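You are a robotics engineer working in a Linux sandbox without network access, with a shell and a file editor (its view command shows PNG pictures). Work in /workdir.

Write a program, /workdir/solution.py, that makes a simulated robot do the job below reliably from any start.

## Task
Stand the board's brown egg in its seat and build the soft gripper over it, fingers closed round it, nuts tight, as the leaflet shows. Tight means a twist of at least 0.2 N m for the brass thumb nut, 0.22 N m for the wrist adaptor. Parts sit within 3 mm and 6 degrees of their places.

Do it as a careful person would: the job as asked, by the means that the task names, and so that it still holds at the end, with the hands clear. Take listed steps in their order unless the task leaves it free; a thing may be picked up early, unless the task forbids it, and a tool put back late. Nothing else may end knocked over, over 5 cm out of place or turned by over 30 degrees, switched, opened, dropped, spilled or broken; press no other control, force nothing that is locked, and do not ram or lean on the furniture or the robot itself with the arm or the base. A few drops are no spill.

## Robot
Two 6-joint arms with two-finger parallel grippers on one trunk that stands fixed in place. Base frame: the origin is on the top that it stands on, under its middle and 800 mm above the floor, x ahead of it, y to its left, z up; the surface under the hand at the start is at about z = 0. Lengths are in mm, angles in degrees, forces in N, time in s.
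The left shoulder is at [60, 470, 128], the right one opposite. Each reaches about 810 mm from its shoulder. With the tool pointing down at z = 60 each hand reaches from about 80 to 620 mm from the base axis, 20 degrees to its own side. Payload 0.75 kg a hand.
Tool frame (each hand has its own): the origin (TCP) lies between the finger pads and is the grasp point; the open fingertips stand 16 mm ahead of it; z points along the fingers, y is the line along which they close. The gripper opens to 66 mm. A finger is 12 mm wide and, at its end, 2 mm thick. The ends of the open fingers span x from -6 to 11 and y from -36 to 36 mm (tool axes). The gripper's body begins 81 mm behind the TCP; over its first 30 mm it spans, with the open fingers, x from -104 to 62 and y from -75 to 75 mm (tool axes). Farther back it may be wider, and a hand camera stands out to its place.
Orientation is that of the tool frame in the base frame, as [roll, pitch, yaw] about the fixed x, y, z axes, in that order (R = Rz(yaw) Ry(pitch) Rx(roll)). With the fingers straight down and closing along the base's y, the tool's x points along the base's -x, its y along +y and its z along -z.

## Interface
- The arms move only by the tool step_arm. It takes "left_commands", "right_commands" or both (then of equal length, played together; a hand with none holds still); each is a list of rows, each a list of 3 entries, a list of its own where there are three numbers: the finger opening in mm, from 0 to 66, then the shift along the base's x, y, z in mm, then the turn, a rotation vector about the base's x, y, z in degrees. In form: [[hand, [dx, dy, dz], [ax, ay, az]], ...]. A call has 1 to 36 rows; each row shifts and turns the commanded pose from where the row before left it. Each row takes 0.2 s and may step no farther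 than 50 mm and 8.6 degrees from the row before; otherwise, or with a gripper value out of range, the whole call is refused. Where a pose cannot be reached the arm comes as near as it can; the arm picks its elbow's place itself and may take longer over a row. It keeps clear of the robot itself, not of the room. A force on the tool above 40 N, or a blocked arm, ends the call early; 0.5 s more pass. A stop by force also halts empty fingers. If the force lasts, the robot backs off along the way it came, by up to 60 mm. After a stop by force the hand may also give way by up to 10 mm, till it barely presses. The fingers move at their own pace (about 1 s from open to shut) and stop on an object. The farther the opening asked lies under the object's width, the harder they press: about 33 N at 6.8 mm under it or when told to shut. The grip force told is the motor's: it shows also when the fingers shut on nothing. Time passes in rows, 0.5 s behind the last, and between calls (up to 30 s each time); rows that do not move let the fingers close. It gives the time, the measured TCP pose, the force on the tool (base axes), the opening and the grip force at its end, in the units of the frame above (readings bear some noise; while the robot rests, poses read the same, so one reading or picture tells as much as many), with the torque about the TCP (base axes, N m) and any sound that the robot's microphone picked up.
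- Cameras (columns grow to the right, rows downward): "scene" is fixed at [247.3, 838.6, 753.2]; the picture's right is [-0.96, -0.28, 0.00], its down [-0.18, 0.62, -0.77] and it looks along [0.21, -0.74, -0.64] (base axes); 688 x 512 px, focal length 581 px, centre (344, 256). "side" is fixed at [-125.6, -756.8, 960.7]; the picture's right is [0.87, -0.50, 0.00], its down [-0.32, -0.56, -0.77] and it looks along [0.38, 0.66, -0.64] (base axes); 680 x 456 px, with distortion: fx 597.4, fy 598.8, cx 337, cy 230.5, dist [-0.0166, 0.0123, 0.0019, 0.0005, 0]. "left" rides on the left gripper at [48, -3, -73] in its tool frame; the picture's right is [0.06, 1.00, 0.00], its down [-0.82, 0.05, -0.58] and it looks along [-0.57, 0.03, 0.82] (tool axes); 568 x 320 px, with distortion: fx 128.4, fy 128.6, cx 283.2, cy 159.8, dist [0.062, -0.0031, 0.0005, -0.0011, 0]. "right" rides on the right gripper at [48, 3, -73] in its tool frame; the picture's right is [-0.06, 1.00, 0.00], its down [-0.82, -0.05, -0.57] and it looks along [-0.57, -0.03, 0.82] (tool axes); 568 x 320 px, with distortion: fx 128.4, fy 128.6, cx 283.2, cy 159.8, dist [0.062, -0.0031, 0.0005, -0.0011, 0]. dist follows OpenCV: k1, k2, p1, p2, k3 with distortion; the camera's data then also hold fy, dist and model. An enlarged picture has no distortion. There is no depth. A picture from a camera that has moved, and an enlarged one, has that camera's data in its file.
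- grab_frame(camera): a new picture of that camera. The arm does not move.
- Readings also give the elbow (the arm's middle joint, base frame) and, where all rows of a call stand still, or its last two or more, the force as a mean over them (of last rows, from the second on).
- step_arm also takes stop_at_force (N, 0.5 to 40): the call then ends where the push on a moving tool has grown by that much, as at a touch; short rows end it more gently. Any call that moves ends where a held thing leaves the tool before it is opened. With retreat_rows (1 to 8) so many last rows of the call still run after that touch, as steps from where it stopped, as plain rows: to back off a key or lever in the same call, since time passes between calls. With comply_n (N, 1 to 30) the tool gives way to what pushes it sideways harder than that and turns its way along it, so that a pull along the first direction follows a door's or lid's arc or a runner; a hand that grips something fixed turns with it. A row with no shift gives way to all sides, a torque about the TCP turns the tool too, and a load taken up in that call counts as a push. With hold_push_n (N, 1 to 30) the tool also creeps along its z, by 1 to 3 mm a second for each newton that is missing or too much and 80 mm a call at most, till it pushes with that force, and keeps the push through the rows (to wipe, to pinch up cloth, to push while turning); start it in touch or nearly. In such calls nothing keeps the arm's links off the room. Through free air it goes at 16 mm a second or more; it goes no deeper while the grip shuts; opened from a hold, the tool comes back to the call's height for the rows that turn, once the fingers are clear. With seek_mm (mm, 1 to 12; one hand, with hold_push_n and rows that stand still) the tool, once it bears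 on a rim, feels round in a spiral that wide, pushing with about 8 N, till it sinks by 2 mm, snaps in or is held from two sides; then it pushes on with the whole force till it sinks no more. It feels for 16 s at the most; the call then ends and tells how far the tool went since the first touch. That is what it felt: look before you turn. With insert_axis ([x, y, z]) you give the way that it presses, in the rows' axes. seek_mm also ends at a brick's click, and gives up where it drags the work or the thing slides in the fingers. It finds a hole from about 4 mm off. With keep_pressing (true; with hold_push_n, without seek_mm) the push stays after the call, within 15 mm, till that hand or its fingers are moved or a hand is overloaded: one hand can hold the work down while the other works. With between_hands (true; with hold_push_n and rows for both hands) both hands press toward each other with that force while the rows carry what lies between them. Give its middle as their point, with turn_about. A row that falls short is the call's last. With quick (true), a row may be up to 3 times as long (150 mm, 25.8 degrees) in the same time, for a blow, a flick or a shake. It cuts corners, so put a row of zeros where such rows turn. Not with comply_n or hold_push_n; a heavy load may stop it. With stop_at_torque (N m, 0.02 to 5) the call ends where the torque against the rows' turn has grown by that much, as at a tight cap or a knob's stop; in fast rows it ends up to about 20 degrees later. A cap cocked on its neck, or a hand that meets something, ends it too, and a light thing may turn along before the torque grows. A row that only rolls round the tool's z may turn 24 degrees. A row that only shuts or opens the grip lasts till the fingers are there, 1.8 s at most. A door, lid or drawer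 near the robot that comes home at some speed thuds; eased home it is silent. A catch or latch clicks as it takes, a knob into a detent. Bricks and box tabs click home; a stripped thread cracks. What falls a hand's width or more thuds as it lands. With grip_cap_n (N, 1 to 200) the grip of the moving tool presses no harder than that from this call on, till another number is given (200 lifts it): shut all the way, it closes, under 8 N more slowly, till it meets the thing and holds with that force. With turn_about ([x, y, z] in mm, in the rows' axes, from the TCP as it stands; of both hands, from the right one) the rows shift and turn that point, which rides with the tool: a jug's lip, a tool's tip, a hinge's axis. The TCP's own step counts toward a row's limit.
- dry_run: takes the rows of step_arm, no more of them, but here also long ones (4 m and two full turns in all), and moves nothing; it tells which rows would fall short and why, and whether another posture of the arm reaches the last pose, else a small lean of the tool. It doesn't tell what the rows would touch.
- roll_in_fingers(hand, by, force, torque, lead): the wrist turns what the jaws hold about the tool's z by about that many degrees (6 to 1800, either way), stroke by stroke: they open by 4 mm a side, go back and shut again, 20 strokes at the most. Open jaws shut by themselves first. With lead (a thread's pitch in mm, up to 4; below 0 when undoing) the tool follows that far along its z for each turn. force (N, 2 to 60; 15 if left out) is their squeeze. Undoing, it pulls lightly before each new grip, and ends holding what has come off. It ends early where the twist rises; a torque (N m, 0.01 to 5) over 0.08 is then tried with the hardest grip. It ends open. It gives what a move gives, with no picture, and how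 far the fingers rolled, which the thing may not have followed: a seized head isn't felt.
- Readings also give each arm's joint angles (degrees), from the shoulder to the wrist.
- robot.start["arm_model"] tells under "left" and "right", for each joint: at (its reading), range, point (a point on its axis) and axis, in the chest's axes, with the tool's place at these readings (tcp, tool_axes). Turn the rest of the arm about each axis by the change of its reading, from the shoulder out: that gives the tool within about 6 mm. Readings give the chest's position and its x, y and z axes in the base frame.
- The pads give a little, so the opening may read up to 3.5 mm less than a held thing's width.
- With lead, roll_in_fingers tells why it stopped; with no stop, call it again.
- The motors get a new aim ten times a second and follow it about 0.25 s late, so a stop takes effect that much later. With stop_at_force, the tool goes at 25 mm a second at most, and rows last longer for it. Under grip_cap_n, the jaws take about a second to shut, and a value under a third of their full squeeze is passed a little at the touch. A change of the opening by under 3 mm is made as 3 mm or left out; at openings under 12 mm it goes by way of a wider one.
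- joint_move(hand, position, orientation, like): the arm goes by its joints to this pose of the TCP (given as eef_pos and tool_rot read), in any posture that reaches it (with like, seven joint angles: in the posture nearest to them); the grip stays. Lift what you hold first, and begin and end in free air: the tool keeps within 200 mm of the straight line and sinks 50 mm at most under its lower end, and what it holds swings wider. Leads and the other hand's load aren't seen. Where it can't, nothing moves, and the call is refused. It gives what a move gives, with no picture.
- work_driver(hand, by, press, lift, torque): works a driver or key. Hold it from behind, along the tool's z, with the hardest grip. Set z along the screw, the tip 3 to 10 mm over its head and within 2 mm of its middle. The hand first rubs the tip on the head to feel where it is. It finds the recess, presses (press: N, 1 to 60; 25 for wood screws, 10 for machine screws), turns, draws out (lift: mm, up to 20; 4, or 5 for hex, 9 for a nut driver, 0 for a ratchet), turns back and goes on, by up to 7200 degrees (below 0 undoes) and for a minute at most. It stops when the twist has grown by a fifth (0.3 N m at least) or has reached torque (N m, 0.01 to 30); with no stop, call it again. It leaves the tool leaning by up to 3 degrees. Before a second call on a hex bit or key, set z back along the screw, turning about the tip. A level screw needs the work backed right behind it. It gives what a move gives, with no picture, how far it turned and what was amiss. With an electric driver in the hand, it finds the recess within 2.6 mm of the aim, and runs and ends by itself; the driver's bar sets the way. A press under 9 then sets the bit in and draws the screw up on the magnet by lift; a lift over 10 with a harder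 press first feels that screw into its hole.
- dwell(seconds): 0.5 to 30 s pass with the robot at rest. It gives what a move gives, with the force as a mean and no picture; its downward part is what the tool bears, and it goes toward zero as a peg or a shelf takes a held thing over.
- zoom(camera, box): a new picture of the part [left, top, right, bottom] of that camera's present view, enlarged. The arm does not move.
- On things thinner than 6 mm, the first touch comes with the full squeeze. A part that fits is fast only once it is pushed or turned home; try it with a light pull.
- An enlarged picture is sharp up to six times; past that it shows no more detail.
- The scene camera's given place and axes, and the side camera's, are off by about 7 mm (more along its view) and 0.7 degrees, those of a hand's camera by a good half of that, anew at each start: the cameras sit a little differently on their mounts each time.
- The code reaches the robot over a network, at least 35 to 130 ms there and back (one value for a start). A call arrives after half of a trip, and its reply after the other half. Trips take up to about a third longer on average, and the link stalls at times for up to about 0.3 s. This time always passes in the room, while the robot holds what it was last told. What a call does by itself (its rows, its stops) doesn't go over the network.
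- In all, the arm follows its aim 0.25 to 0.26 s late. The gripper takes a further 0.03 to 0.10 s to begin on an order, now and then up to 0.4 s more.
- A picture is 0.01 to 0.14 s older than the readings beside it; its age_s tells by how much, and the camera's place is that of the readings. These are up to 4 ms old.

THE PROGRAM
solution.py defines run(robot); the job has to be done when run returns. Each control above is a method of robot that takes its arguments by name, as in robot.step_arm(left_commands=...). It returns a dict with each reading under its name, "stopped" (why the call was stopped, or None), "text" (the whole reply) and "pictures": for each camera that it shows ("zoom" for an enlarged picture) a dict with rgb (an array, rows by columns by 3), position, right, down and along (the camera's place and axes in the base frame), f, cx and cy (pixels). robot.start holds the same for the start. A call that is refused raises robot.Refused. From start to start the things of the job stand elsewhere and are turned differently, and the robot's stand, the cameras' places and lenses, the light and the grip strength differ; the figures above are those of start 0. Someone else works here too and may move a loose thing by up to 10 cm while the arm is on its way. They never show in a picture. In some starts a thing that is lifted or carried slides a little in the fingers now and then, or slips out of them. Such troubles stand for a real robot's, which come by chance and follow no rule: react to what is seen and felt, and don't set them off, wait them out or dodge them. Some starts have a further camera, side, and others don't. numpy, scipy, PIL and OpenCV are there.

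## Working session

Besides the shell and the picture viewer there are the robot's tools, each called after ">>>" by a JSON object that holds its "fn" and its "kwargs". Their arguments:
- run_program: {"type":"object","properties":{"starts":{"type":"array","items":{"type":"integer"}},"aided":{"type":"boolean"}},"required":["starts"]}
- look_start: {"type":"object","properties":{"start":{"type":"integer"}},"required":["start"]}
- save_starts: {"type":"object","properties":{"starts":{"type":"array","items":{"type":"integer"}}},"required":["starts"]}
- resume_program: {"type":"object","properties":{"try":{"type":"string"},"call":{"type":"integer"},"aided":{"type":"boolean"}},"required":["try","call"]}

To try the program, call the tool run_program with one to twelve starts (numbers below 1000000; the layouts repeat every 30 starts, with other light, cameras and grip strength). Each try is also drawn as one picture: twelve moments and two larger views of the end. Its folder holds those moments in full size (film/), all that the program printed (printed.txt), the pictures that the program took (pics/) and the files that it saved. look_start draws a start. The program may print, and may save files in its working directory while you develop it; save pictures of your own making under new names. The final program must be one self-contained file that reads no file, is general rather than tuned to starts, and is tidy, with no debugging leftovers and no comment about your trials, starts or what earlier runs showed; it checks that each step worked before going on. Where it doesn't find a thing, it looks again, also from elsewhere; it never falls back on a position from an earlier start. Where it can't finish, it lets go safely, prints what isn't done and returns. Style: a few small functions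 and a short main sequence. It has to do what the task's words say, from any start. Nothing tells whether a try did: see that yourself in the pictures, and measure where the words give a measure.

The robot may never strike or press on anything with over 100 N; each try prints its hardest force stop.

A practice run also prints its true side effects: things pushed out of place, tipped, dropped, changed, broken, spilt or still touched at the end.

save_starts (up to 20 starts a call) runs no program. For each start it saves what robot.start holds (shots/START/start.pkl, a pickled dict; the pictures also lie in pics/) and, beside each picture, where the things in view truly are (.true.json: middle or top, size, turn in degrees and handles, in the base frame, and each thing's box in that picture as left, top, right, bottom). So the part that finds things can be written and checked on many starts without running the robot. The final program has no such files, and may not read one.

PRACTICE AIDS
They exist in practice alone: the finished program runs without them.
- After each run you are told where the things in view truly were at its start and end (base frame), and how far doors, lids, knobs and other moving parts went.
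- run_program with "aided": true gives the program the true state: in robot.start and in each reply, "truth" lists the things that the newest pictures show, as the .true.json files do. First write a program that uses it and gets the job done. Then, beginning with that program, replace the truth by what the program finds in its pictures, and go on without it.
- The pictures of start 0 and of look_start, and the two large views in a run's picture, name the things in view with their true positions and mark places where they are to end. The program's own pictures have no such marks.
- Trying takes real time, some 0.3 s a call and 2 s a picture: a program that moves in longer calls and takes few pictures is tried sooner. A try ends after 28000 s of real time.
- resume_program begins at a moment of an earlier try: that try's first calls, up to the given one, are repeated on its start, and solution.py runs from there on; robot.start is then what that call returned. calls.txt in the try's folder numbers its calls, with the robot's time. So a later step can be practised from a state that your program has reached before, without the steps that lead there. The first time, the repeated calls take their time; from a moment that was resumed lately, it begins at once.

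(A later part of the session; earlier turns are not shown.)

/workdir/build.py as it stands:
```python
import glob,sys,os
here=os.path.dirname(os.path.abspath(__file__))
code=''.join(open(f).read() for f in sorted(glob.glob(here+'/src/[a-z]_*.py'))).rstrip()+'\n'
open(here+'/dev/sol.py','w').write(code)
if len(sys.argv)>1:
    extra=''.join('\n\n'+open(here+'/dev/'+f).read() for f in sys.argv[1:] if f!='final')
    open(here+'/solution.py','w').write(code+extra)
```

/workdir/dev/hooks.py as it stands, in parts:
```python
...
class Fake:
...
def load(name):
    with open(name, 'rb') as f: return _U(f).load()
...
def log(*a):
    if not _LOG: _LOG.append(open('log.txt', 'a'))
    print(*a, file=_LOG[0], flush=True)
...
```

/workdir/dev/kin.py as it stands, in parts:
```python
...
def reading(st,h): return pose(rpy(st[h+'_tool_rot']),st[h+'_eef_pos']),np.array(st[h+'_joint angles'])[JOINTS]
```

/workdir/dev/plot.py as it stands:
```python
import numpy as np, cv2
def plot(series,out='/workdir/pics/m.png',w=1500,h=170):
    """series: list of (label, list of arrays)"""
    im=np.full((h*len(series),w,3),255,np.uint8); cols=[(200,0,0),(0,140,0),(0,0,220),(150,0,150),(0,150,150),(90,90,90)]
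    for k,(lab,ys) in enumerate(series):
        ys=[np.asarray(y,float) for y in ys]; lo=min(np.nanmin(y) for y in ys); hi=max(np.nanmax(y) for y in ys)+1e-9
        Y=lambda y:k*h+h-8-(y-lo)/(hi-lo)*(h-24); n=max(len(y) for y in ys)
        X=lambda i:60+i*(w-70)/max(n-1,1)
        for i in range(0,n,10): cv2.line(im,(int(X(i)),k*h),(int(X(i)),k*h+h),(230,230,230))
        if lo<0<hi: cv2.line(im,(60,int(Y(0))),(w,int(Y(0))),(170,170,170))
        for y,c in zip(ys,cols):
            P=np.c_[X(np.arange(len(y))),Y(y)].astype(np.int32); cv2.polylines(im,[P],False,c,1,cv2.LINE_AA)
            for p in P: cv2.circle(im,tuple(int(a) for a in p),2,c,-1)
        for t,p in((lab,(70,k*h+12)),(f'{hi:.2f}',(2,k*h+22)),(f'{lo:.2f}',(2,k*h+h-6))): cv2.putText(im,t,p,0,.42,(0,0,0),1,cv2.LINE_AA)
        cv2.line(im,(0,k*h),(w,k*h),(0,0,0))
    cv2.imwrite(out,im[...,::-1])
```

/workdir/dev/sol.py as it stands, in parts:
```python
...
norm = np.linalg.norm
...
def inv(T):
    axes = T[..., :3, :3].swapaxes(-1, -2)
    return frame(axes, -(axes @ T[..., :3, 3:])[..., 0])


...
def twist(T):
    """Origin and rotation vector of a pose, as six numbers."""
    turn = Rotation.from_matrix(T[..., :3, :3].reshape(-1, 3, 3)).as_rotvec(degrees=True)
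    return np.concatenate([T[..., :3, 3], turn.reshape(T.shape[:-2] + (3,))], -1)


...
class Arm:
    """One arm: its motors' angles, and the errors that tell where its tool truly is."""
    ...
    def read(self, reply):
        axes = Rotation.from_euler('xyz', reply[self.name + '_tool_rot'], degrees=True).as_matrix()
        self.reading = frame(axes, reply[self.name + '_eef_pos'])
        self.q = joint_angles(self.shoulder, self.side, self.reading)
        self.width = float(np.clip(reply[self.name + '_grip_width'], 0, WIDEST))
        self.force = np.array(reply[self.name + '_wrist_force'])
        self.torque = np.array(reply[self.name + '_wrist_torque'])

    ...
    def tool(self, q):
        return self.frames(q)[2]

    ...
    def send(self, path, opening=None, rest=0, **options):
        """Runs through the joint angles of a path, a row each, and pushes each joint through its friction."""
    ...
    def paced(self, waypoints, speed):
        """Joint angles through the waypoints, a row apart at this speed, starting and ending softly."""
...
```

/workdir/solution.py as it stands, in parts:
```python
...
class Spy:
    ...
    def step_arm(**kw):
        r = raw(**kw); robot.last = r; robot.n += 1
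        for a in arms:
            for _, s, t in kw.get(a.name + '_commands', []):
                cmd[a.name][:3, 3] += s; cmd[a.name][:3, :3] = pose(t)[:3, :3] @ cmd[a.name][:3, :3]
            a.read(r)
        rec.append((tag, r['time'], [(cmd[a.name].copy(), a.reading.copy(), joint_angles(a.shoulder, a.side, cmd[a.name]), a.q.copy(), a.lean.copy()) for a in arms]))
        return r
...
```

```bash
cd /workdir/dev; cat > v2.py <<'E'
from sol import *
import pickle,sys
np.set_printoptions(suppress=True,linewidth=200,precision=1,floatmode='fixed',sign=' ')
rec=pickle.load(open(sys.argv[1],'rb'))
p=None
for tag,t,(L,R) in rec[:70]:
    e=L[1][:3,3]-L[0][:3,3]; er=twist(L[1]@inv(L[0]))[3:]
    print(f'{tag:5s}{t:6.1f}', 'dcmd',(L[0][:3,3]-p[:3,3]) if p is not None else '', 'e',e,er,'eq',np.round(L[3]-L[2],2).tolist(),'lean',np.round(L[4]).astype(int).tolist(),'R',R[1][:3,3]-R[0][:3,3]); p=L[0]
E
python3 v2.py ../runs/013_start0/rec.pkl
```

```text
park    3.6 dcmd  e [-0.3  0.5  0.2] [ 0.1 -0.0 -0.0] eq [0.02, -0.06, 0.04, -0.06, 0.09, 0.01] lean [0, 0, 0, 0, 0, 0] R [ 1.3 -0.6  7.1]
big     6.1 dcmd [ 71.1 -51.4  88.4] e [-2.2 -0.3 -1.4] [ 0.1  0.8  0.3] eq [0.1, -0.07, 0.35, 0.25, 0.2, 0.59] lean [0, 0, 0, 0, 0, 0] R [ 1.2 -0.6  6.8]
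rest    7.5 dcmd [ 0.0  0.0  0.0] e [-2.1 -0.4 -1.2] [ 0.1  0.8  0.3] eq [0.1, -0.01, 0.21, 0.25, 0.27, 0.61] lean [-1, 1, -1, 1, -1, -1] R [ 1.2 -0.6  6.7]
fix     8.2 dcmd [-7.6  3.2  6.5] e [ 5.3 -1.9 -7.9] [ 0.4  1.6  0.6] eq [-0.53, 1.6, -0.9, 0.74, 0.63, 0.58] lean [-1, 1, -1, 1, -1, -1] R [ 1.2 -0.6  6.6]
fix     9.0 dcmd [-1.4  0.2  3.1] e [ 6.2 -1.4 -8.0] [ 0.4  1.7  0.3] eq [-0.71, 1.83, -1.22, 0.88, 0.95, 0.29] lean [1, -1, 1, -1, -1, -1] R [ 1.1 -0.7  6.6]
fix     9.8 dcmd [-0.9 -0.5  0.2] e [ 5.2 -1.1 -5.3] [ 0.5  1.0 -0.0] eq [-0.52, 1.53, -1.32, 0.5, 0.9, -0.13] lean [1, -1, 1, -1, -1, -1] R [ 1.2 -1.0  6.6]
fix    10.6 dcmd [  6.0  -0.9 -11.6] e [-0.5 -1.7  3.7] [-0.7 -0.2 -0.1] eq [0.03, 0.01, -0.53, 0.42, -0.12, 0.02] lean [1, -1, 1, -1, -1, 1] R [ 1.2 -1.0  6.6]
fix    11.4 dcmd [ 1.4  1.7  4.8] e [-1.0 -1.5 -1.8] [ 0.0  0.7  0.3] eq [0.09, 0.26, -0.04, 0.32, 0.18, 0.61] lean [-1, 1, 1, 1, 0, 1] R [ 1.1 -1.0  6.5]
down   12.1 dcmd [-4.0  1.5  1.9] e [ 2.3 -4.4 -6.4] [ 0.1  1.3  0.2] eq [-0.01, 1.31, -0.68, 0.59, 0.27, 0.58] lean [-1, 1, -1, -1, 1, -1] R [ 1.1 -1.0  6.5]
down   12.9 dcmd [-1.2 -0.7 -2.9] e [ 4.2 -2.5 -5.8] [-0.1  1.3  0.1] eq [-0.51, 1.27, -0.66, 1.03, 0.27, 0.1] lean [-1, -1, 1, 1, -1, -1] R [ 1.1 -1.0  6.4]
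down   13.7 dcmd [-0.6 -0.9 -3.4] e [ 5.1 -0.6 -5.7] [-0.1  0.9  0.0] eq [-0.69, 1.01, -0.31, 0.85, 0.07, -0.4] lean [1, -1, 1, -1, -1, -1] R [ 1.1 -1.0  6.4]
down   14.4 dcmd [-1.1 -2.0 -2.9] e [ 4.9 -0.6 -4.0] [ 0.1  0.9  0.6] eq [-0.52, 1.05, -0.76, 0.45, 0.34, 0.43] lean [1, -1, 1, -1, -1, 1] R [ 1.0 -1.0  6.4]
big    16.4 dcmd [-36.8  85.4  44.7] e [ 3.5 -2.8 -3.4] [ 0.0  0.3 -0.3] eq [-0.37, 0.7, -0.27, 0.45, -0.36, -0.38] lean [1, -1, 1, 1, -1, -1] R [ 1.0 -1.1  6.3]
rest   17.7 dcmd [ 0.0  0.0  0.0] e [ 3.4 -2.7 -3.3] [ 0.0  0.3 -0.3] eq [-0.37, 0.68, -0.26, 0.44, -0.35, -0.38] lean [1, -1, 1, -1, 1, 1] R [ 0.9 -1.1  6.3]
fix    18.9 dcmd [ 5.3 -2.0 -1.5] e [-1.1 -2.2 -1.9] [ 0.1  0.4 -0.7] eq [0.17, 0.14, 0.13, 0.35, -0.06, -0.34] lean [1, -1, 1, -1, 1, 1] R [ 0.9 -1.1  6.2]
fix    20.1 dcmd [-1.5  5.3  2.1] e [ 0.3 -5.5 -3.7] [-0.1  0.5 -0.7] eq [0.19, 0.63, -0.14, 0.59, -0.31, -0.17] lean [-1, 1, -1, 1, 1, 1] R [ 0.9 -1.1  6.2]
fix    21.2 dcmd [ 2.9 -4.0 -2.8] e [-2.2 -1.8 -1.6] [-0.1  0.3 -0.6] eq [0.24, -0.17, 0.49, 0.4, -0.23, -0.11] lean [-1, -1, 1, -1, -1, 0] R [ 0.8 -1.1  6.2]
fix    22.4 dcmd [-3.4  3.1  3.3] e [ 0.7 -5.4 -3.1] [-0.0  0.5 -0.6] eq [0.14, 0.85, -0.56, 0.56, -0.03, -0.22] lean [-1, 1, -1, -1, 1, 0] R [ 0.8 -1.2  6.2]
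fix    23.5 dcmd [ 0.4 -2.5 -5.4] e [ 1.3 -1.0  2.0] [-0.6 -0.1 -0.7] eq [-0.3, 0.02, -0.43, 0.51, -0.37, -0.67] lean [-1, -1, 1, 1, -1, -1] R [ 0.8 -1.2  6.1]
down   24.7 dcmd [-2.9 -0.6  0.5] e [ 3.0 -2.1 -0.7] [-0.0  0.4 -0.1] eq [-0.38, 0.89, -1.1, 0.42, 0.32, -0.45] lean [1, 0, 1, -1, 0, 1] R [ 0.8 -1.2  6.1]
down   25.8 dcmd [ 0.9  0.7 -4.4] e [ 3.1 -3.1 -1.0] [ 0.1  0.6 -0.2] eq [-0.38, 1.17, -1.46, 0.55, 0.55, -0.52] lean [1, -1, 1, 1, -1, 1] R [ 0.7 -1.2  6.1]
down   27.0 dcmd [-1.0  0.1 -3.1] e [ 3.6 -2.4 -1.0] [ 0.4  0.4 -0.3] eq [-0.36, 1.13, -1.32, 0.26, 0.52, -0.78] lean [1, -1, 1, -1, -1, 1] R [ 0.7 -1.2  6.1]
down   28.2 dcmd [ 0.4  0.1 -2.7] e [ 2.2 -2.9 -1.6] [ 0.1  0.4 -0.7] eq [-0.24, 0.72, -0.67, 0.49, 0.01, -0.83] lean [1, -1, 1, 1, -1, 1] R [ 0.7 -1.2  6.1]
big    33.3 dcmd [-41.0 304.0 -15.6] e [ 1.9 -0.8  1.6] [-0.9 -0.1 -0.3] eq [-0.76, 0.48, -0.65, 1.23, 0.24, -0.53] lean [1, -1, 1, 1, -1, 1] R [ 0.4 -1.2  6.1]
rest   34.7 dcmd [ 0.0  0.0  0.0] e [ 1.9 -0.8  1.4] [-0.9 -0.1 -0.3] eq [-0.76, 0.46, -0.59, 1.23, 0.21, -0.53] lean [-1, -1, 1, 1, -1, -1] R [ 0.4 -1.2  6.1]
fix    35.4 dcmd [ 3.8 -1.9 -6.6] e [-0.4  1.1  4.9] [-0.7 -0.9 -0.3] eq [-1.31, -0.2, -0.71, 1.28, 0.08, -1.11] lean [-1, -1, 1, 1, -1, -1] R [ 0.4 -1.2  6.1]
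fix    36.2 dcmd [-4.4 -2.7  6.4] e [ 1.2  1.0  1.3] [-0.6  0.4 -0.2] eq [-1.0, 0.62, -0.78, 0.97, 0.6, -0.82] lean [1, 1, 1, -1, 1, 1] R [ 0.4 -1.2  6.1]
fix    37.0 dcmd [ 5.7  3.8 -5.9] e [-1.3 -1.2  4.1] [-0.9 -0.2 -0.4] eq [-0.77, 0.04, -0.88, 1.25, 0.8, -0.66] lean [1, -1, 1, 1, -1, 1] R [ 0.3 -1.2  6.1]
fix    37.7 dcmd [-5.7 -1.8  6.5] e [ 0.3  1.0  1.8] [-0.9  0.4 -0.5] eq [-1.42, 0.58, -0.9, 1.44, 0.86, -1.39] lean [-1, 1, 1, 1, -1, -1] R [ 0.3 -1.2  6.1]
fix    38.5 dcmd [ 7.0 -0.8 -7.0] e [-3.0  1.9  6.0] [-0.6 -0.5 -0.2] eq [-1.56, -0.29, -0.97, 1.25, 0.81, -1.33] lean [1, -1, 1, -1, -1, 1] R [ 0.3 -1.2  6.1]
down   39.2 dcmd [-5.5 -0.6  2.1] e [-0.0  1.5  5.2] [-0.8 -0.0 -0.1] eq [-1.4, 0.47, -1.41, 1.25, 0.97, -1.01] lean [1, 1, 1, 1, -1, 1] R [ 0.3 -1.2  6.1]
down   40.0 dcmd [  5.2   2.0 -11.1] e [-2.6  0.2  7.2] [-1.0 -0.9 -0.2] eq [-1.44, -0.42, -1.04, 1.62, 0.7, -1.1] lean [1, -1, 1, -1, -1, 1] R [ 0.3 -1.2  6.1]
down   40.8 dcmd [-4.9 -1.9  3.6] e [-0.8  2.7  5.2] [-0.8 -0.1 -0.6] eq [-2.07, 0.34, -1.32, 1.69, 0.99, -2.11] lean [-1, 1, 1, 1, -1, -1] R [ 0.3 -1.2  6.1]
down   41.5 dcmd [ 2.9 -1.7 -6.4] e [-1.4  3.2  6.1] [-0.8 -0.5 -0.1] eq [-2.09, -0.01, -1.17, 1.57, 0.74, -1.67] lean [1, -1, 1, -1, -1, 1] R [ 0.3 -1.2  6.1]
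big    44.5 dcmd [ 126.3 -194.5   42.1] e [-0.5  0.4 -0.8] [ 1.1  0.1  0.4] eq [0.57, 0.26, -0.19, -1.24, 0.58, 0.32] lean [1, -1, 1, 1, -1, 1] R [ 0.2 -1.2  6.1]
rest   45.8 dcmd [ 0.0  0.0  0.0] e [-0.4  0.3 -0.6] [ 1.1  0.1  0.4] eq [0.58, 0.31, -0.3, -1.24, 0.64, 0.32] lean [1, 1, -1, -1, 1, 1] R [ 0.2 -1.2  6.1]
fix    47.0 dcmd [-6.7  7.8  9.5] e [ 2.6 -4.1 -0.0] [ 1.0 -0.1  0.2] eq [1.0, 1.2, -1.47, -1.33, 0.74, 0.51] lean [1, 1, -1, -1, 1, 1] R [ 0.2 -1.3  6.1]
fix    48.1 dcmd [  3.1  -2.8 -11.2] e [-0.9  0.6  5.7] [ 0.8 -0.7  0.2] eq [0.58, 0.14, -1.22, -1.22, 0.82, 0.08] lean [-1, -1, 1, 1, -1, -1] R [ 0.2 -1.3  6.1]
fix    49.3 dcmd [ 0.0 -3.7  9.7] e [ 0.3  1.6 -1.9] [ 1.3  0.4  0.7] eq [0.42, 0.49, -0.36, -1.3, 0.89, 0.41] lean [0, 1, 1, -1, 1, 1] R [ 0.2 -1.3  6.1]
fix    50.5 dcmd [-2.9  3.1  2.1] e [ 3.3 -1.3 -3.9] [ 0.7  0.3  0.8] eq [0.41, 0.86, -0.32, -0.94, 0.19, 0.83] lean [1, 0, -1, 1, -1, 1] R [ 0.2 -1.3  6.1]
fix    51.6 dcmd [ 0.4  0.1 -1.4] e [ 1.1 -0.0 -2.7] [ 1.1  0.3  0.8] eq [0.52, 0.59, -0.25, -1.22, 0.56, 0.68] lean [1, 0, -1, -1, 1, -1] R [ 0.2 -1.3  6.1]
down   52.8 dcmd [-0.4  2.6 -3.3] e [ 1.5 -4.2 -2.1] [ 1.2  0.2 -0.0] eq [1.09, 1.06, -0.95, -1.32, 0.74, 0.4] lean [1, 0, -1, -1, 1, -1] R [ 0.1 -1.3  6.1]
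down   53.9 dcmd [ 1.4  1.7 -3.1] e [ 1.2 -4.9 -1.8] [ 0.9  0.1 -0.1] eq [1.08, 0.84, -0.68, -1.05, 0.39, 0.45] lean [-1, -1, 1, 1, -1, 1] R [ 0.1 -1.3  6.1]
down   55.1 dcmd [-0.2 -0.5 -3.4] e [ 1.6 -3.3 -1.2] [ 1.2 -0.0  0.1] eq [1.03, 0.9, -0.86, -1.43, 0.59, 0.48] lean [-1, -1, 1, -1, -1, 1] R [ 0.1 -1.3  6.2]
down   56.2 dcmd [-0.4 -1.5 -3.7] e [ 2.2 -4.2 -0.1] [ 1.1  0.1  0.1] eq [1.02, 1.24, -1.54, -1.26, 0.95, 0.47] lean [-1, -1, 1, -1, -1, 1] R [ 0.1 -1.3  6.2]
big    60.4 dcmd [ -93.1 -223.6  -31.4] e [-0.9  1.2 -2.3] [ 1.1 -0.4  0.5] eq [0.58, 0.06, 0.3, -1.31, 0.45, 0.6] lean [-1, -1, 1, 1, -1, 1] R [ 0.1 -1.3  6.2]
rest   61.8 dcmd [ 0.0  0.0  0.0] e [-0.9  1.1 -2.1] [ 1.1 -0.4  0.5] eq [0.58, 0.1, 0.2, -1.32, 0.51, 0.59] lean [1, 1, -1, -1, -1, -1] R [ 0.1 -1.3  6.2]
fix    62.5 dcmd [ 2.8  2.6  4.2] e [-3.2 -0.5 -2.0] [ 1.0 -0.5 -0.2] eq [0.85, -0.03, 0.38, -1.15, 0.29, 0.24] lean [1, 1, -1, -1, -1, -1] R [ 0.1 -1.3  6.2]
fix    63.3 dcmd [-1.5 -2.9  0.8] e [-1.0  2.7 -2.2] [ 0.9  0.0  0.6] eq [0.26, -0.15, 0.49, -0.77, 0.5, 0.55] lean [-1, 1, -1, 1, 1, 1] R [ 0.1 -1.3  6.2]
fix    64.2 dcmd [-0.0 -1.5  0.0] e [ 1.0  1.4 -1.2] [ 0.7 -0.6  0.3] eq [0.25, -0.03, 0.31, -1.07, 0.02, 0.21] lean [1, 1, -1, -1, 0, -1] R [ 0.1 -1.3  6.2]
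fix    64.9 dcmd [-6.0  6.5  1.4] e [ 2.7 -3.6 -4.2] [ 1.0 -0.6  0.5] eq [0.54, 1.1, -0.69, -1.38, 0.16, 0.5] lean [1, 1, -1, -1, -1, 1] R [ 0.1 -1.3  6.2]
fix    65.7 dcmd [ 5.3  1.4  1.1] e [-0.3 -5.1 -5.2] [ 1.1 -0.2  0.4] eq [0.87, 1.2, -0.76, -1.18, 0.49, 0.85] lean [1, -1, 1, 1, 1, 1] R [ 0.1 -1.3  6.2]
down   66.4 dcmd [-2.1 -1.1 -2.6] e [ 2.8 -2.4 -5.9] [ 1.4 -0.2  0.3] eq [0.35, 1.2, -0.65, -1.14, 0.58, 0.21] lean [-1, -1, 1, 1, -1, -1] R [ 0.0 -1.3  6.2]
down   67.2 dcmd [-2.3 -2.1 -2.5] e [ 3.6 -1.4 -5.2] [ 1.4 -0.1  0.6] eq [0.18, 1.25, -0.88, -1.1, 0.81, 0.31] lean [1, -1, 1, -1, -1, 1] R [ 0.0 -1.3  6.2]
down   67.9 dcmd [ 0.9  0.3 -3.5] e [ 3.3 -2.4 -5.1] [ 0.9 -0.2  0.4] eq [0.14, 1.03, -0.5, -0.77, 0.21, 0.27] lean [1, -1, 1, 1, -1, 1] R [ 0.0 -1.3  6.2]
down   68.7 dcmd [-0.3  0.5 -3.3] e [ 3.2 -1.7 -2.5] [ 0.9 -0.3  0.3] eq [0.13, 0.99, -0.92, -0.83, 0.54, 0.07] lean [1, -1, 1, -1, -1, 1] R [ 0.0 -1.3  6.2]
big    72.1 dcmd [-30.3 411.6  16.8] e [ 0.2 -0.5  2.7] [-0.9 -0.1 -0.2] eq [-0.84, 0.26, -0.74, 1.16, 0.51, -0.53] lean [1, -1, 1, -1, -1, 1] R [ 0.0 -1.3  6.3]
rest   73.4 dcmd [ 0.0  0.0  0.0] e [ 0.1 -0.5  2.5] [-0.9 -0.1 -0.2] eq [-0.85, 0.23, -0.67, 1.16, 0.48, -0.53] lean [-1, -1, 1, 1, 1, -1] R [ 0.0 -1.3  6.3]
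fix    74.6 dcmd [ 5.1 -1.0 -2.3] e [-0.8  1.8  3.3] [-1.0  0.1 -0.3] eq [-1.85, 0.29, -0.93, 1.71, 0.83, -1.52] lean [-1, -1, 1, 1, 1, -1] R [ 0.0 -1.3  6.3]
fix    75.7 dcmd [-0.2 -1.5 -1.1] e [-0.6  0.9  4.0] [-0.9 -0.2 -0.3] eq [-1.41, 0.16, -0.92, 1.46, 0.63, -1.15] lean [1, -1, 1, -1, -1, 1] R [ 0.0 -1.3  6.3]
fix    76.9 dcmd [ 2.9  2.4 -5.4] e [-2.1 -0.3  5.3] [-0.9 -0.7 -0.2] eq [-1.08, -0.33, -0.77, 1.32, 0.54, -0.79] lean [1, -1, 1, -1, -1, 1] R [ 0.0 -1.3  6.3]
fix    78.1 dcmd [-3.8 -1.7 13.3] e [-1.8  0.7 -1.5] [-1.1  0.4 -0.2] eq [-1.54, -0.04, 0.18, 1.61, 0.4, -1.13] lean [-1, 1, 1, 1, 1, -1] R [ 0.0 -1.3  6.3]
fix    79.2 dcmd [ 5.2  1.8 -7.9] e [-3.3 -0.4  0.2] [-1.2  0.1 -0.5] eq [-1.4, -0.36, 0.11, 1.72, 0.54, -1.23] lean [1, -1, -1, -1, -1, 1] R [ 0.0 -1.3  6.3]
down   80.4 dcmd [-6.1 -1.8 -0.2] e [-1.3  1.7  4.7] [-1.0 -0.1 -0.6] eq [-2.02, 0.18, -1.1, 1.9, 0.87, -1.96] lean [0, 1, -1, 0, 1, -1] R [ 0.0 -1.3  6.3]
down   81.5 dcmd [  6.4  -0.3 -11.7] e [-3.0  1.6  6.4] [-0.9 -0.7 -0.3] eq [-1.77, -0.43, -0.91, 1.63, 0.69, -1.59] lean [1, -1, 1, -1, -1, 1] R [ 0.0 -1.3  6.3]
down   82.7 dcmd [-6.8  0.5  4.6] e [-1.7  0.3  4.6] [-1.0 -0.2 -0.2] eq [-1.41, -0.01, -0.94, 1.55, 0.82, -1.03] lean [1, 1, 1, 0, -1, 1] R [ 0.0 -1.3  6.3]
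down   83.9 dcmd [  7.0   1.3 -10.5] e [-2.4  1.4  6.7] [-0.9 -0.5 -0.4] eq [-1.61, -0.19, -1.16, 1.51, 0.92, -1.54] lean [-1, -1, 1, 1, -1, -1] R [ 0.0 -1.3  6.3]
big    87.6 dcmd [ 157.3 -133.5   37.1] e [-0.2  3.2 -1.8] [ 0.7  0.1 -0.0] eq [-0.13, -0.35, 0.95, -0.58, -0.39, -0.34] lean [-1, 1, 1, 1, -1, -1] R [-0.1 -1.4  6.3]
rest   89.0 dcmd [ 0.0  0.0  0.0] e [-0.1  3.1 -1.6] [ 0.7  0.1 -0.0] eq [-0.13, -0.3, 0.83, -0.58, -0.32, -0.36] lean [1, 1, -1, -1, 1, 1] R [-0.1 -1.4  6.3]
fix    89.8 dcmd [-5.8  5.2  7.7] e [ 3.2 -3.5 -2.9] [ 1.0  0.3 -0.2] eq [0.72, 0.98, -0.62, -0.94, 0.23, -0.01] lean [1, 1, -1, -1, 1, 1] R [-0.1 -1.4  6.3]
```

```bash
cd /workdir; cat dev/t9.py dev/t10.py | head -80; ls runs/008_start0 runs/009_start0 runs/010_start0; cat runs/010_start0/solution.py 2>/dev/null | head -60
```

```text
from kin import *
from plot import plot
import pickle,sys,glob
D=pickle.load(open(sorted(glob.glob('../runs/*_start0/log.pkl'))[-1],'rb'))
S={}
for h in('left','right'):
  ch=Chain(D['start'],h); E=[];Q=[];W=[]
  for qc,st,n,still in D['log']:
    T,q=reading(st,h); q=ch.ik(T,q); C=ch.fk(qc[h]); E.append(np.r_[C[:3,3]-T[:3,3],turn_of(inv(T)@C)]); Q.append(qc[h]-q); W.append(np.r_[st[h+'_wrist_force'],st[h+'_wrist_torque']])
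  S[h]=[np.array(a) for a in(E,Q,W)]
plot([('pos err',S['left'][0][:,:3].T),('F',S['left'][2][:,:3].T)]+[(f'q{j+1}',[S[h][1][:,j] for h in S]) for j in(0,1,2,4)],h=150)
from kin import *
import pickle,sys,glob
np.set_printoptions(suppress=True,linewidth=190,precision=2)
def res(f,h,a,b):
  D=pickle.load(open(f,'rb'))
  ch=Chain(D['start'],h); Q=[];QC=[];F=[]
  for qc,st,n,still in D['log']:
    T,q=reading(st,h); Q.append(q); QC.append(qc[h])
  Q,QC=np.array(Q),np.array(QC); E=QC-Q
  k=np.arange(a,b); s=np.clip(Q[k]-Q[k-1],-.3,.3)/.3; R=[]
  for j in range(6):
    X=np.c_[np.ones(len(k)),s[:,j]]; c=np.linalg.lstsq(X,E[k,j],rcond=None)[0]; R.append(E[k,j]-X@c)
  R=np.array(R).T; J=ch.jac(QC[a])[1]
  return R,R@J.T,np.array([ch.fk(q)[:3,3] for q in QC[k]])
f='../runs/009_start0/log.pkl'
for a,b in((2,42),(68,108)):
  L,Lc,P=res(f,'left',a,b); R,Rc,_=res(f,'right',a,b)
  print([round(np.corrcoef(L[:,j],R[:,j])[0,1],2) for j in range(6)],L.std(0),Lc.std(0),Rc.std(0))
  d=np.linalg.norm(P[:,None]-P,axis=2); e=np.linalg.norm(Lc[:,None,:3]-Lc[:,:3],axis=2)
  print([round(np.sqrt((e[(d>x)&(d<y)]**2).mean()),1) for x,y in((0,8),(8,15),(15,25),(25,40),(40,99))])
L,_,_=res('../runs/008_start0/log.pkl','left',19,29);R,_,_=res('../runs/008_start7/log.pkl','left',19,29)
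print([round(np.corrcoef(L[:,j],R[:,j])[0,1],2) for j in range(6)])
runs/008_start0:
calls.txt
film
film.png
log.pkl
pics
printed.txt
solution.py

runs/009_start0:
calls.txt
film
film.png
log.pkl
pics
printed.txt
solution.py

runs/010_start0:
calls.txt
film
film.png
log.pkl
pics
printed.txt
solution.py
import sys; sys.path.insert(0,'/workdir/dev')
from kin import *
import pickle
def run(robot):
    rng=np.random.default_rng(0); H=('left','right'); st=dict(robot.start); log=[]
    ch={h:Chain(st,h) for h in H}; C={h:reading(st,h)[0] for h in H}; qc={h:ch[h].ik(C[h],reading(st,h)[1]) for h in H}
    def go(tq,still=0,n=1):
        while True:
            rows={}
            for h in H:
                Ts=[ch[h].fk(qc[h]+(tq[h]-qc[h])*k/n) for k in range(n+1)]
                rows[h]=[[66,list(b[:3,3]-a[:3,3]),list(turn_of(b@inv(a)))] for a,b in zip(Ts,Ts[1:])]
            if all(np.linalg.norm(r[1])<45 and np.linalg.norm(r[2])<8 for h in H for r in rows[h]): break
            n+=1
        z=[[66,[0,0,0],[0,0,0]]]*still
        r=robot.step_arm(left_commands=rows['left']+z,right_commands=rows['right']+z)
        qc.update({h:tq[h].copy() for h in H}); log.append(({h:tq[h].copy() for h in H},{k:v for k,v in r.items() if k!='pictures'},n,still))
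        if r['stopped']: print(r['stopped'])
    b=np.array([10,0,70,0,90,30.]); go({h:b for h in H}); go({h:b for h in H},2); sg=1
    for step,n,still in((.1,1,0),(.1,1,3),(.3,1,0),(.3,4,0),(1,1,1),(1,8,1)):
        u=np.array([1,1,-1,0,1,1.])*sg; sg=-sg
        go({h:qc[h]+u*2 for h in H},1,2)
        for k in range(14): go({h:qc[h]+u*step for h in H},still,n)
    pickle.dump(dict(start={k:v for k,v in st.items() if k!='pictures'},log=log),open('log.pkl','wb'))
```

```bash
cd /workdir/dev; rm -f ../pics/m.png; sed -i "s#sorted(glob.glob('../runs/\*_start0/log.pkl'))\[-1\]#'../runs/010_start0/log.pkl'#" t9.py; python3 t9.py; cat plot.py
```

```text
import numpy as np, cv2
def plot(series,out='/workdir/pics/m.png',w=1500,h=170):
    """series: list of (label, list of arrays)"""
    im=np.full((h*len(series),w,3),255,np.uint8); cols=[(200,0,0),(0,140,0),(0,0,220),(150,0,150),(0,150,150),(90,90,90)]
    for k,(lab,ys) in enumerate(series):
        ys=[np.asarray(y,float) for y in ys]; lo=min(np.nanmin(y) for y in ys); hi=max(np.nanmax(y) for y in ys)+1e-9
        Y=lambda y:k*h+h-8-(y-lo)/(hi-lo)*(h-24); n=max(len(y) for y in ys)
        X=lambda i:60+i*(w-70)/max(n-1,1)
        for i in range(0,n,10): cv2.line(im,(int(X(i)),k*h),(int(X(i)),k*h+h),(230,230,230))
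        if lo<0<hi: cv2.line(im,(60,int(Y(0))),(w,int(Y(0))),(170,170,170))
        for y,c in zip(ys,cols):
            P=np.c_[X(np.arange(len(y))),Y(y)].astype(np.int32); cv2.polylines(im,[P],False,c,1,cv2.LINE_AA)
            for p in P: cv2.circle(im,tuple(int(a) for a in p),2,c,-1)
        for t,p in((lab,(70,k*h+12)),(f'{hi:.2f}',(2,k*h+22)),(f'{lo:.2f}',(2,k*h+h-6))): cv2.putText(im,t,p,0,.42,(0,0,0),1,cv2.LINE_AA)
        cv2.line(im,(0,k*h),(w,k*h),(0,0,0))
    cv2.imwrite(out,im[...,::-1])
```

View /workdir/pics/m.png

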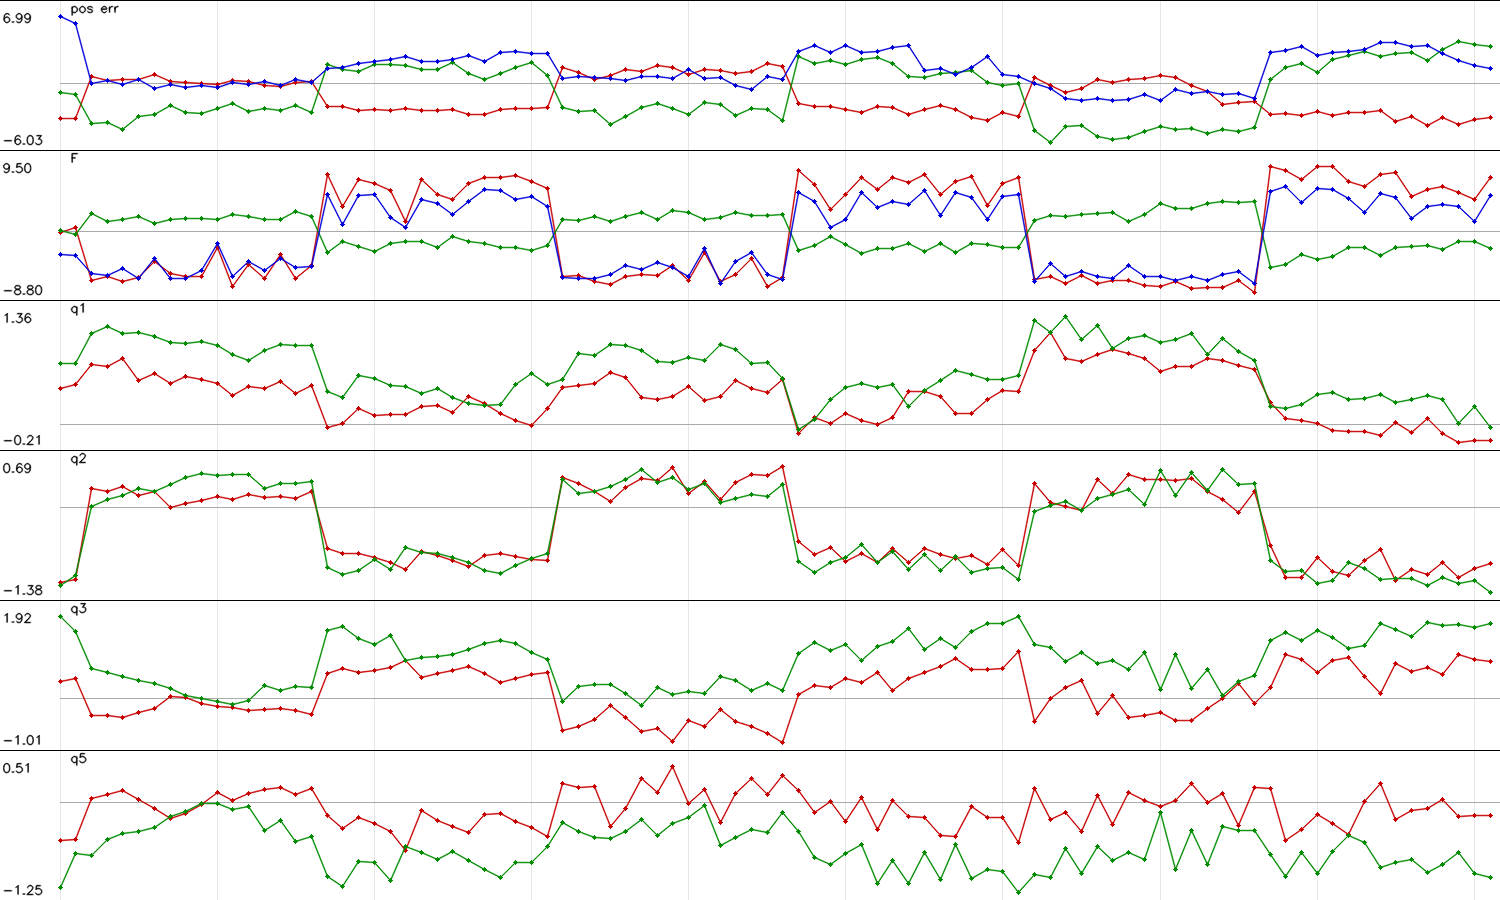

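```bash
cd /workdir/dev; rm -f ../pics/m.png; cat > t12.py <<'E'
from sol import *
exec(open('hooks.py').read())
from plot import plot
D=pickle.load(open('../runs/010_start0/log.pkl','rb'))
np.set_printoptions(precision=3)
S={}
for h in('left','right'):
  a=Arm(Fake(D['start']),h); T=[];E=[];Q=[]
  for qc,st,n,still in D['log']:
    a.read(st); t0=a.tool(a.q); t=a.tool(a.q+.01*np.eye(6))
    J=np.c_[(t[:,:3,3]-t0[:3,3])/1000/np.radians(.01),twist(t@inv(t0))[:,3:]/.01]
    T.append(J@np.r_[a.force,a.torque]); E.append(qc[h]-a.q); Q.append(a.q)
  S[h]=np.array(T),np.array(E),np.array(Q)
  T,E,Q=S[h]; s=np.sign(np.diff(Q,axis=0))
  print(h,'tau sliding',(T[1:]*s)[62:].mean(0),(T[1:]*s)[62:].std(0))
  for k,(i,j) in enumerate([(3,17),(18,32),(33,47),(48,62),(63,77),(78,92)]):
     print(k,'dE',np.diff(E[i-1:j],axis=0).std(0))
plot([(f'tau{j+1}',[S[h][0][:,j] for h in S]) for j in range(6)],h=150)
print([k for k in D['log'][-1][1]])
E
python3 t12.py
```

```text
left tau sliding [-0.145  0.684 -2.426 -0.009  1.747 -0.065] [0.188 0.48  0.535 0.133 0.268 0.024]
0 dE [0.116 0.099 0.099 0.113 0.101 0.139]
1 dE [0.115 0.113 0.149 0.136 0.206 0.101]
2 dE [0.124 0.208 0.261 0.095 0.341 0.104]
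3 dE [0.135 0.18  0.211 0.15  0.278 0.177]
4 dE [0.126 0.234 0.362 0.107 0.335 0.166]
5 dE [0.105 0.261 0.366 0.17  0.3   0.208]
right tau sliding [-0.217  0.558 -2.174  0.026  1.584 -0.059] [0.249 0.451 0.632 0.153 0.349 0.029]
0 dE [0.068 0.089 0.128 0.051 0.152 0.103]
1 dE [0.125 0.141 0.2   0.156 0.207 0.137]
2 dE [0.139 0.157 0.23  0.149 0.204 0.171]
3 dE [0.126 0.21  0.268 0.132 0.33  0.189]
4 dE [0.176 0.273 0.469 0.162 0.41  0.145]
5 dE [0.135 0.14  0.213 0.152 0.229 0.144]
['stopped', 'text', 'time', 'left_eef_pos', 'left_tool_rot', 'left_wrist_force', 'left_wrist_torque', 'left_grip_width', 'left_grip_force', 'left_joint angles', 'left_elbow', 'right_eef_pos', 'right_tool_rot', 'right_wrist_force', 'right_wrist_torque', 'right_grip_width', 'right_grip_force', 'right_joint angles', 'right_elbow', "left joints allow a turn about the tool's z of", "right joints allow a turn about the tool's z of", 'chest position', 'chest axes']
```

View /workdir/pics/m.png

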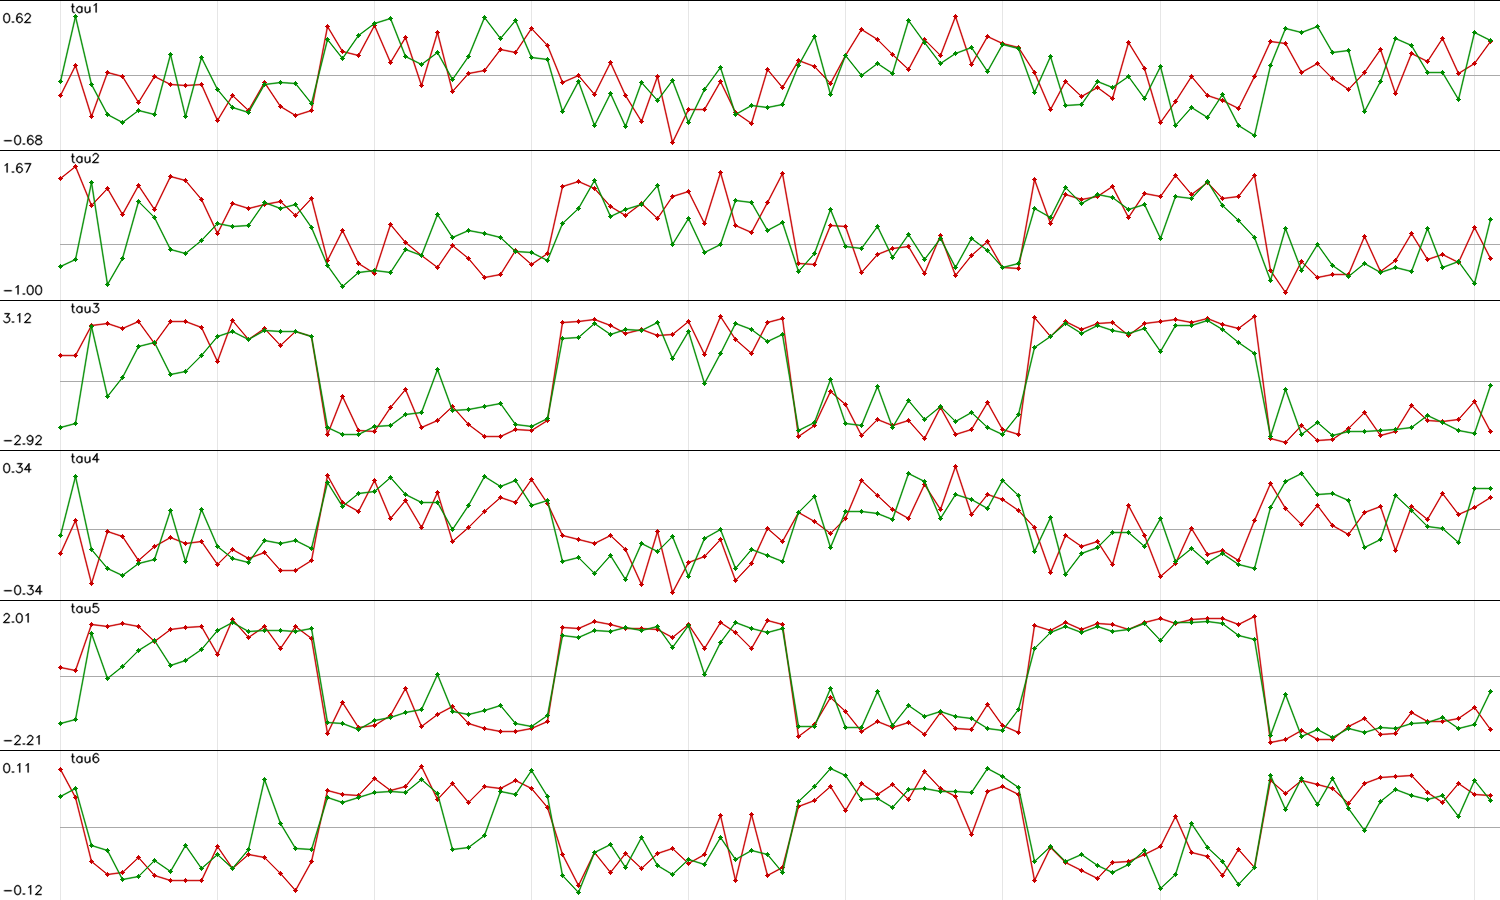

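```bash
cd /workdir/dev; rm -f ../pics/m.png; sed -i 's/t0=a.tool(a.q); t=a.tool(a.q+.01\*np.eye(6))/t0=a.tool(a.q)@along(Z,-WRIST); t=a.tool(a.q+.01*np.eye(6))@along(Z,-WRIST)/; /dE/d; /for k,(i,j)/d; /^print(\[k/d' t12.py; python3 t12.py
```

```text
left tau sliding [-0.134 -1.1   -0.641 -0.01  -0.038 -0.065] [0.171 0.374 0.298 0.046 0.053 0.024]
right tau sliding [-0.206 -1.088 -0.528 -0.02  -0.061 -0.059] [0.226 0.381 0.315 0.056 0.05  0.029]
```

View /workdir/pics/m.png

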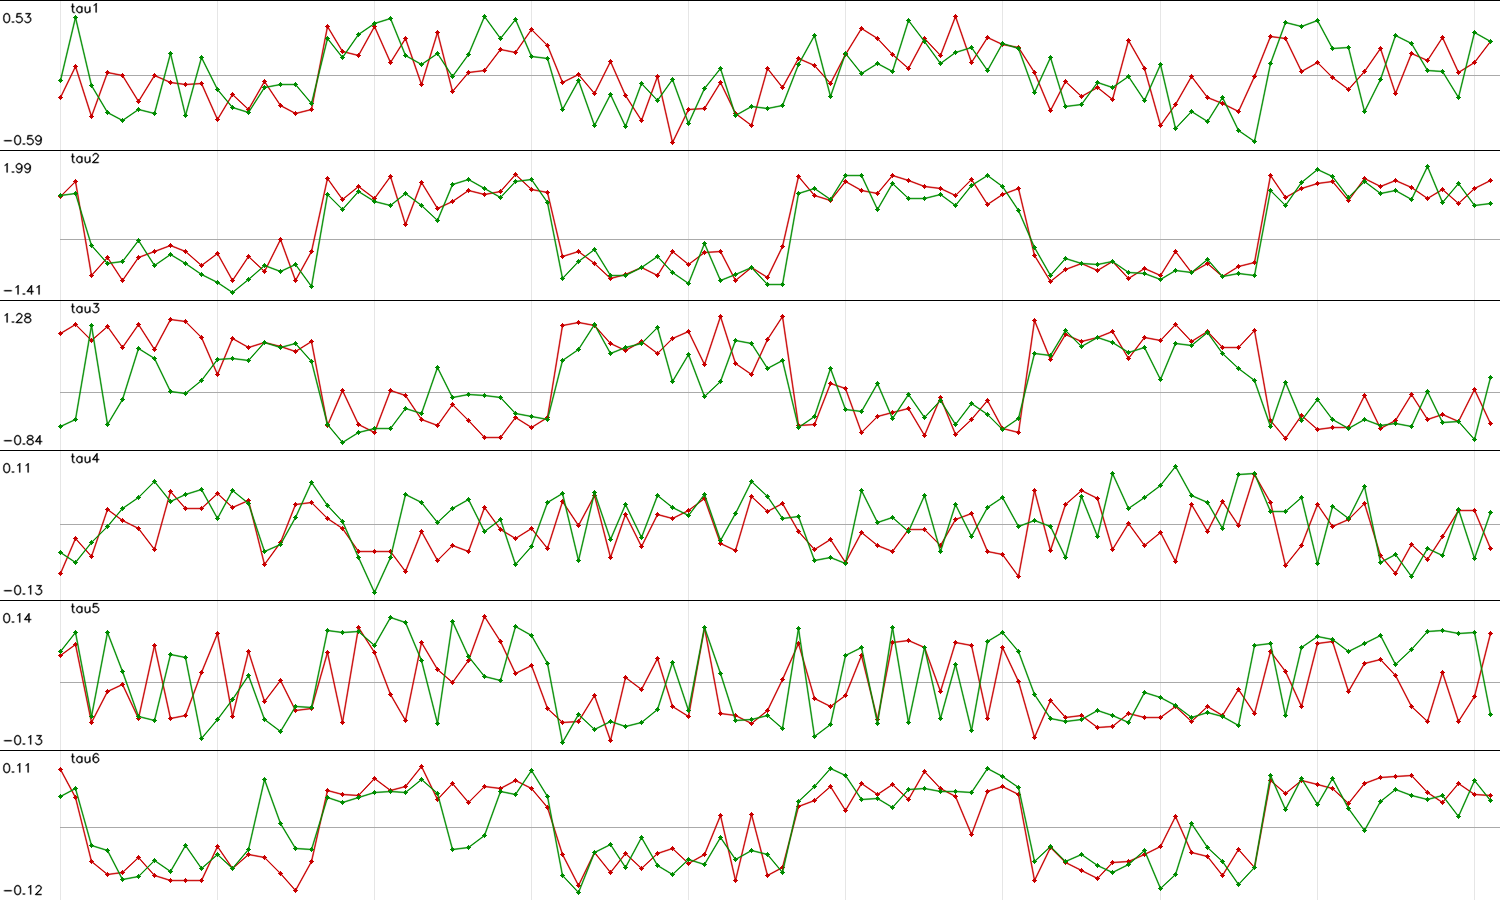

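```bash
cd /workdir; cat > dev/r_noise.py <<'E'
def run(robot):
    arms = [Arm(robot, n) for n in ('left', 'right')]
    np.set_printoptions(precision=2)
    def step(ds, n=1, rest=0):
        r = robot.step_arm(**{a.name + '_commands': [[66, list(d[:3] / n), list(d[3:] / n)]] * n + [[66, [0,0,0],[0,0,0]]] * rest for a, d in zip(arms, ds)})
        for a in arms: a.read(r)
    def jac(a):
        t0 = a.tool(a.q); t = a.tool(a.q + .01 * np.eye(6))
        return np.c_[t[:, :3, 3] - t0[:3, 3], twist(t @ inv(t0))[:, 3:]].T / .01
    rng = np.random.default_rng(1)
    for a in arms: a.send(a.paced(np.array([20, 5, 65, 0, 100, 30.]), 200), rest=1)
    for size in (.02, .1, .3, 1, 2):
        step([np.r_[0, 0, -6., 0, 0, 0]] * 2); step([np.r_[0, 0, 4., 0, 0, 0]] * 2)
        P = []
        for k in range(9):
            step([np.r_[0, 0, size * (-1) ** k, 0, 0, 0]] * 2); P.append([np.r_[a.reading[:3, 3], a.q] for a in arms])
        log('jitter', size, np.diff(P, axis=0).std((0, 1)))
    for name in ('cart.5', 'cart1', 'wrist1', 'wrist.6'):
        E = []
        for trial in range(4):
            step([np.r_[rng.normal(0, 8, 2), 20 * (-1) ** trial, 0, 0, 0]] * 2, 2)
            goals = [a.reading[:3, 3] + np.r_[rng.normal(0, 1.5, 2), 0] for a in arms]
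            e = []
            for k in range(7):
                ds = []
                for a, g in zip(arms, goals):
                    err = (g - a.reading[:3, 3]) * (1, 1, 0)
                    if name[0] == 'c': ds.append(np.r_[err * float(name[4:]), 0, 0, 0])
                    else:
                        J = jac(a); dq = np.zeros(6); dq[3:5] = np.linalg.solve(J[:2, 3:5], err[:2]) * float(name[5:]); ds.append(J @ dq)
                step(ds); e.append([norm((g - a.reading[:3, 3])[:2]) for a, g in zip(arms, goals)])
            E.append(np.array(e).T)
        E = np.vstack(E); log(name, 'rms', np.sqrt((E ** 2).mean(0)), 'first<.4', [int(np.argmax(np.r_[e, 0] < .4)) for e in E])
E
python3 build.py hooks.py r_noise.py
```

```text
(no output)
```

>>> {"fn": "run_program", "kwargs": {"starts": [0]}}

```text
start 0: the program ran to its end; ended at 148 s after 185 calls; force stops 0; side effects: none; picture: runs/014_start0/film.png
truly, at the start (base frame, mm): egg seat middle [219.0, 205.0, 18.0], turned 95.0 degrees; test egg middle [342.0, 362.0, 51.0], turned 94.0 degrees; gripper palm middle [490.0, 352.0, 52.0], turned -42.0 degrees; bellows finger middle [457.0, -44.0, 109.0], turned 0.0 degrees; seal ring middle [518.0, -156.0, 21.0], turned 102.0 degrees; bellows finger middle [457.0, -100.0, 109.0], turned 0.0 degrees; seal ring middle [413.0, -22.0, 28.0], turned 82.0 degrees; bellows finger middle [457.0, -156.0, 109.0], turned 0.0 degrees; seal ring middle [282.0, 184.0, 28.0], turned -9.0 degrees; air manifold middle [280.0, -65.0, 29.0], turned -90.0 degrees; brass thumb nut middle [347.0, 276.0, 30.0], turned -73.0 degrees; brass thumb nut middle [295.0, 284.0, 30.0], turned -174.0 degrees; brass thumb nut middle [263.0, 66.0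, 30.0], turned -74.0 degrees; wrist adaptor middle [302.0, -194.0, 45.0], turned -32.0 degrees; inlet coupling middle [195.0, 256.0, 7.0], turned 111.0 degrees; trial stand middle [376.0, 100.0, 110.0], turned -90.0 degrees
truly, at the end (base frame, mm): egg seat middle [219.0, 205.0, 18.0], turned 95.0 degrees; test egg middle [342.0, 362.0, 51.0], turned 94.0 degrees; gripper palm middle [490.0, 352.0, 52.0], turned -42.0 degrees; bellows finger middle [457.0, -44.0, 109.0], turned 0.0 degrees; seal ring middle [518.0, -156.0, 21.0], turned 102.0 degrees; bellows finger middle [457.0, -100.0, 109.0], turned 0.0 degrees; seal ring middle [413.0, -22.0, 28.0], turned 82.0 degrees; bellows finger middle [457.0, -156.0, 109.0], turned 0.0 degrees; seal ring middle [282.0, 184.0, 28.0], turned -9.0 degrees; air manifold middle [280.0, -65.0, 29.0], turned -90.0 degrees; brass thumb nut middle [347.0, 276.0, 30.0], turned -73.0 degrees; brass thumb nut middle [295.0, 284.0, 30.0], turned -174.0 degrees; brass thumb nut middle [263.0, 66.0, 30.0], turned -74.0 degrees; wrist adaptor middle [302.0, -194.0, 45.0], turned -32.0 degrees; inlet coupling middle [195.0, 256.0, 7.0], turned 111.0 degrees; brown mushroom middle [450.0, -355.0, 24.0], turned -90.0 degrees
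```

```bash
cd /workdir; cat runs/014_start0/log.txt runs/014_start0/printed.txt
```

```text
jitter 0.02 [0.07 0.1  0.25 0.02 0.04 0.08 0.04 0.09 0.04]
jitter 0.1 [0.11 0.04 0.3  0.02 0.03 0.08 0.04 0.08 0.01]
jitter 0.3 [0.16 0.09 0.09 0.02 0.04 0.06 0.04 0.05 0.02]
jitter 1 [0.21 0.13 0.33 0.02 0.04 0.1  0.04 0.12 0.02]
jitter 2 [0.75 0.32 0.69 0.02 0.04 0.14 0.04 0.26 0.03]
cart.5 rms [1.31 1.36 1.38 1.35 1.35 1.2  1.14] first<.4 [7, 7, 7, 7, 7, 0, 2, 6]
cart1 rms [1.45 1.   1.05 0.99 0.84 0.69 0.61] first<.4 [7, 7, 7, 6, 0, 7, 0, 7]
wrist1 rms [0.84 0.87 0.96 1.   0.82 0.82 0.66] first<.4 [3, 6, 5, 0, 7, 7, 7, 7]
wrist.6 rms [1.09 0.91 0.88 0.72 0.91 0.69 0.69] first<.4 [5, 2, 2, 2, 7, 0, 3, 7]
```

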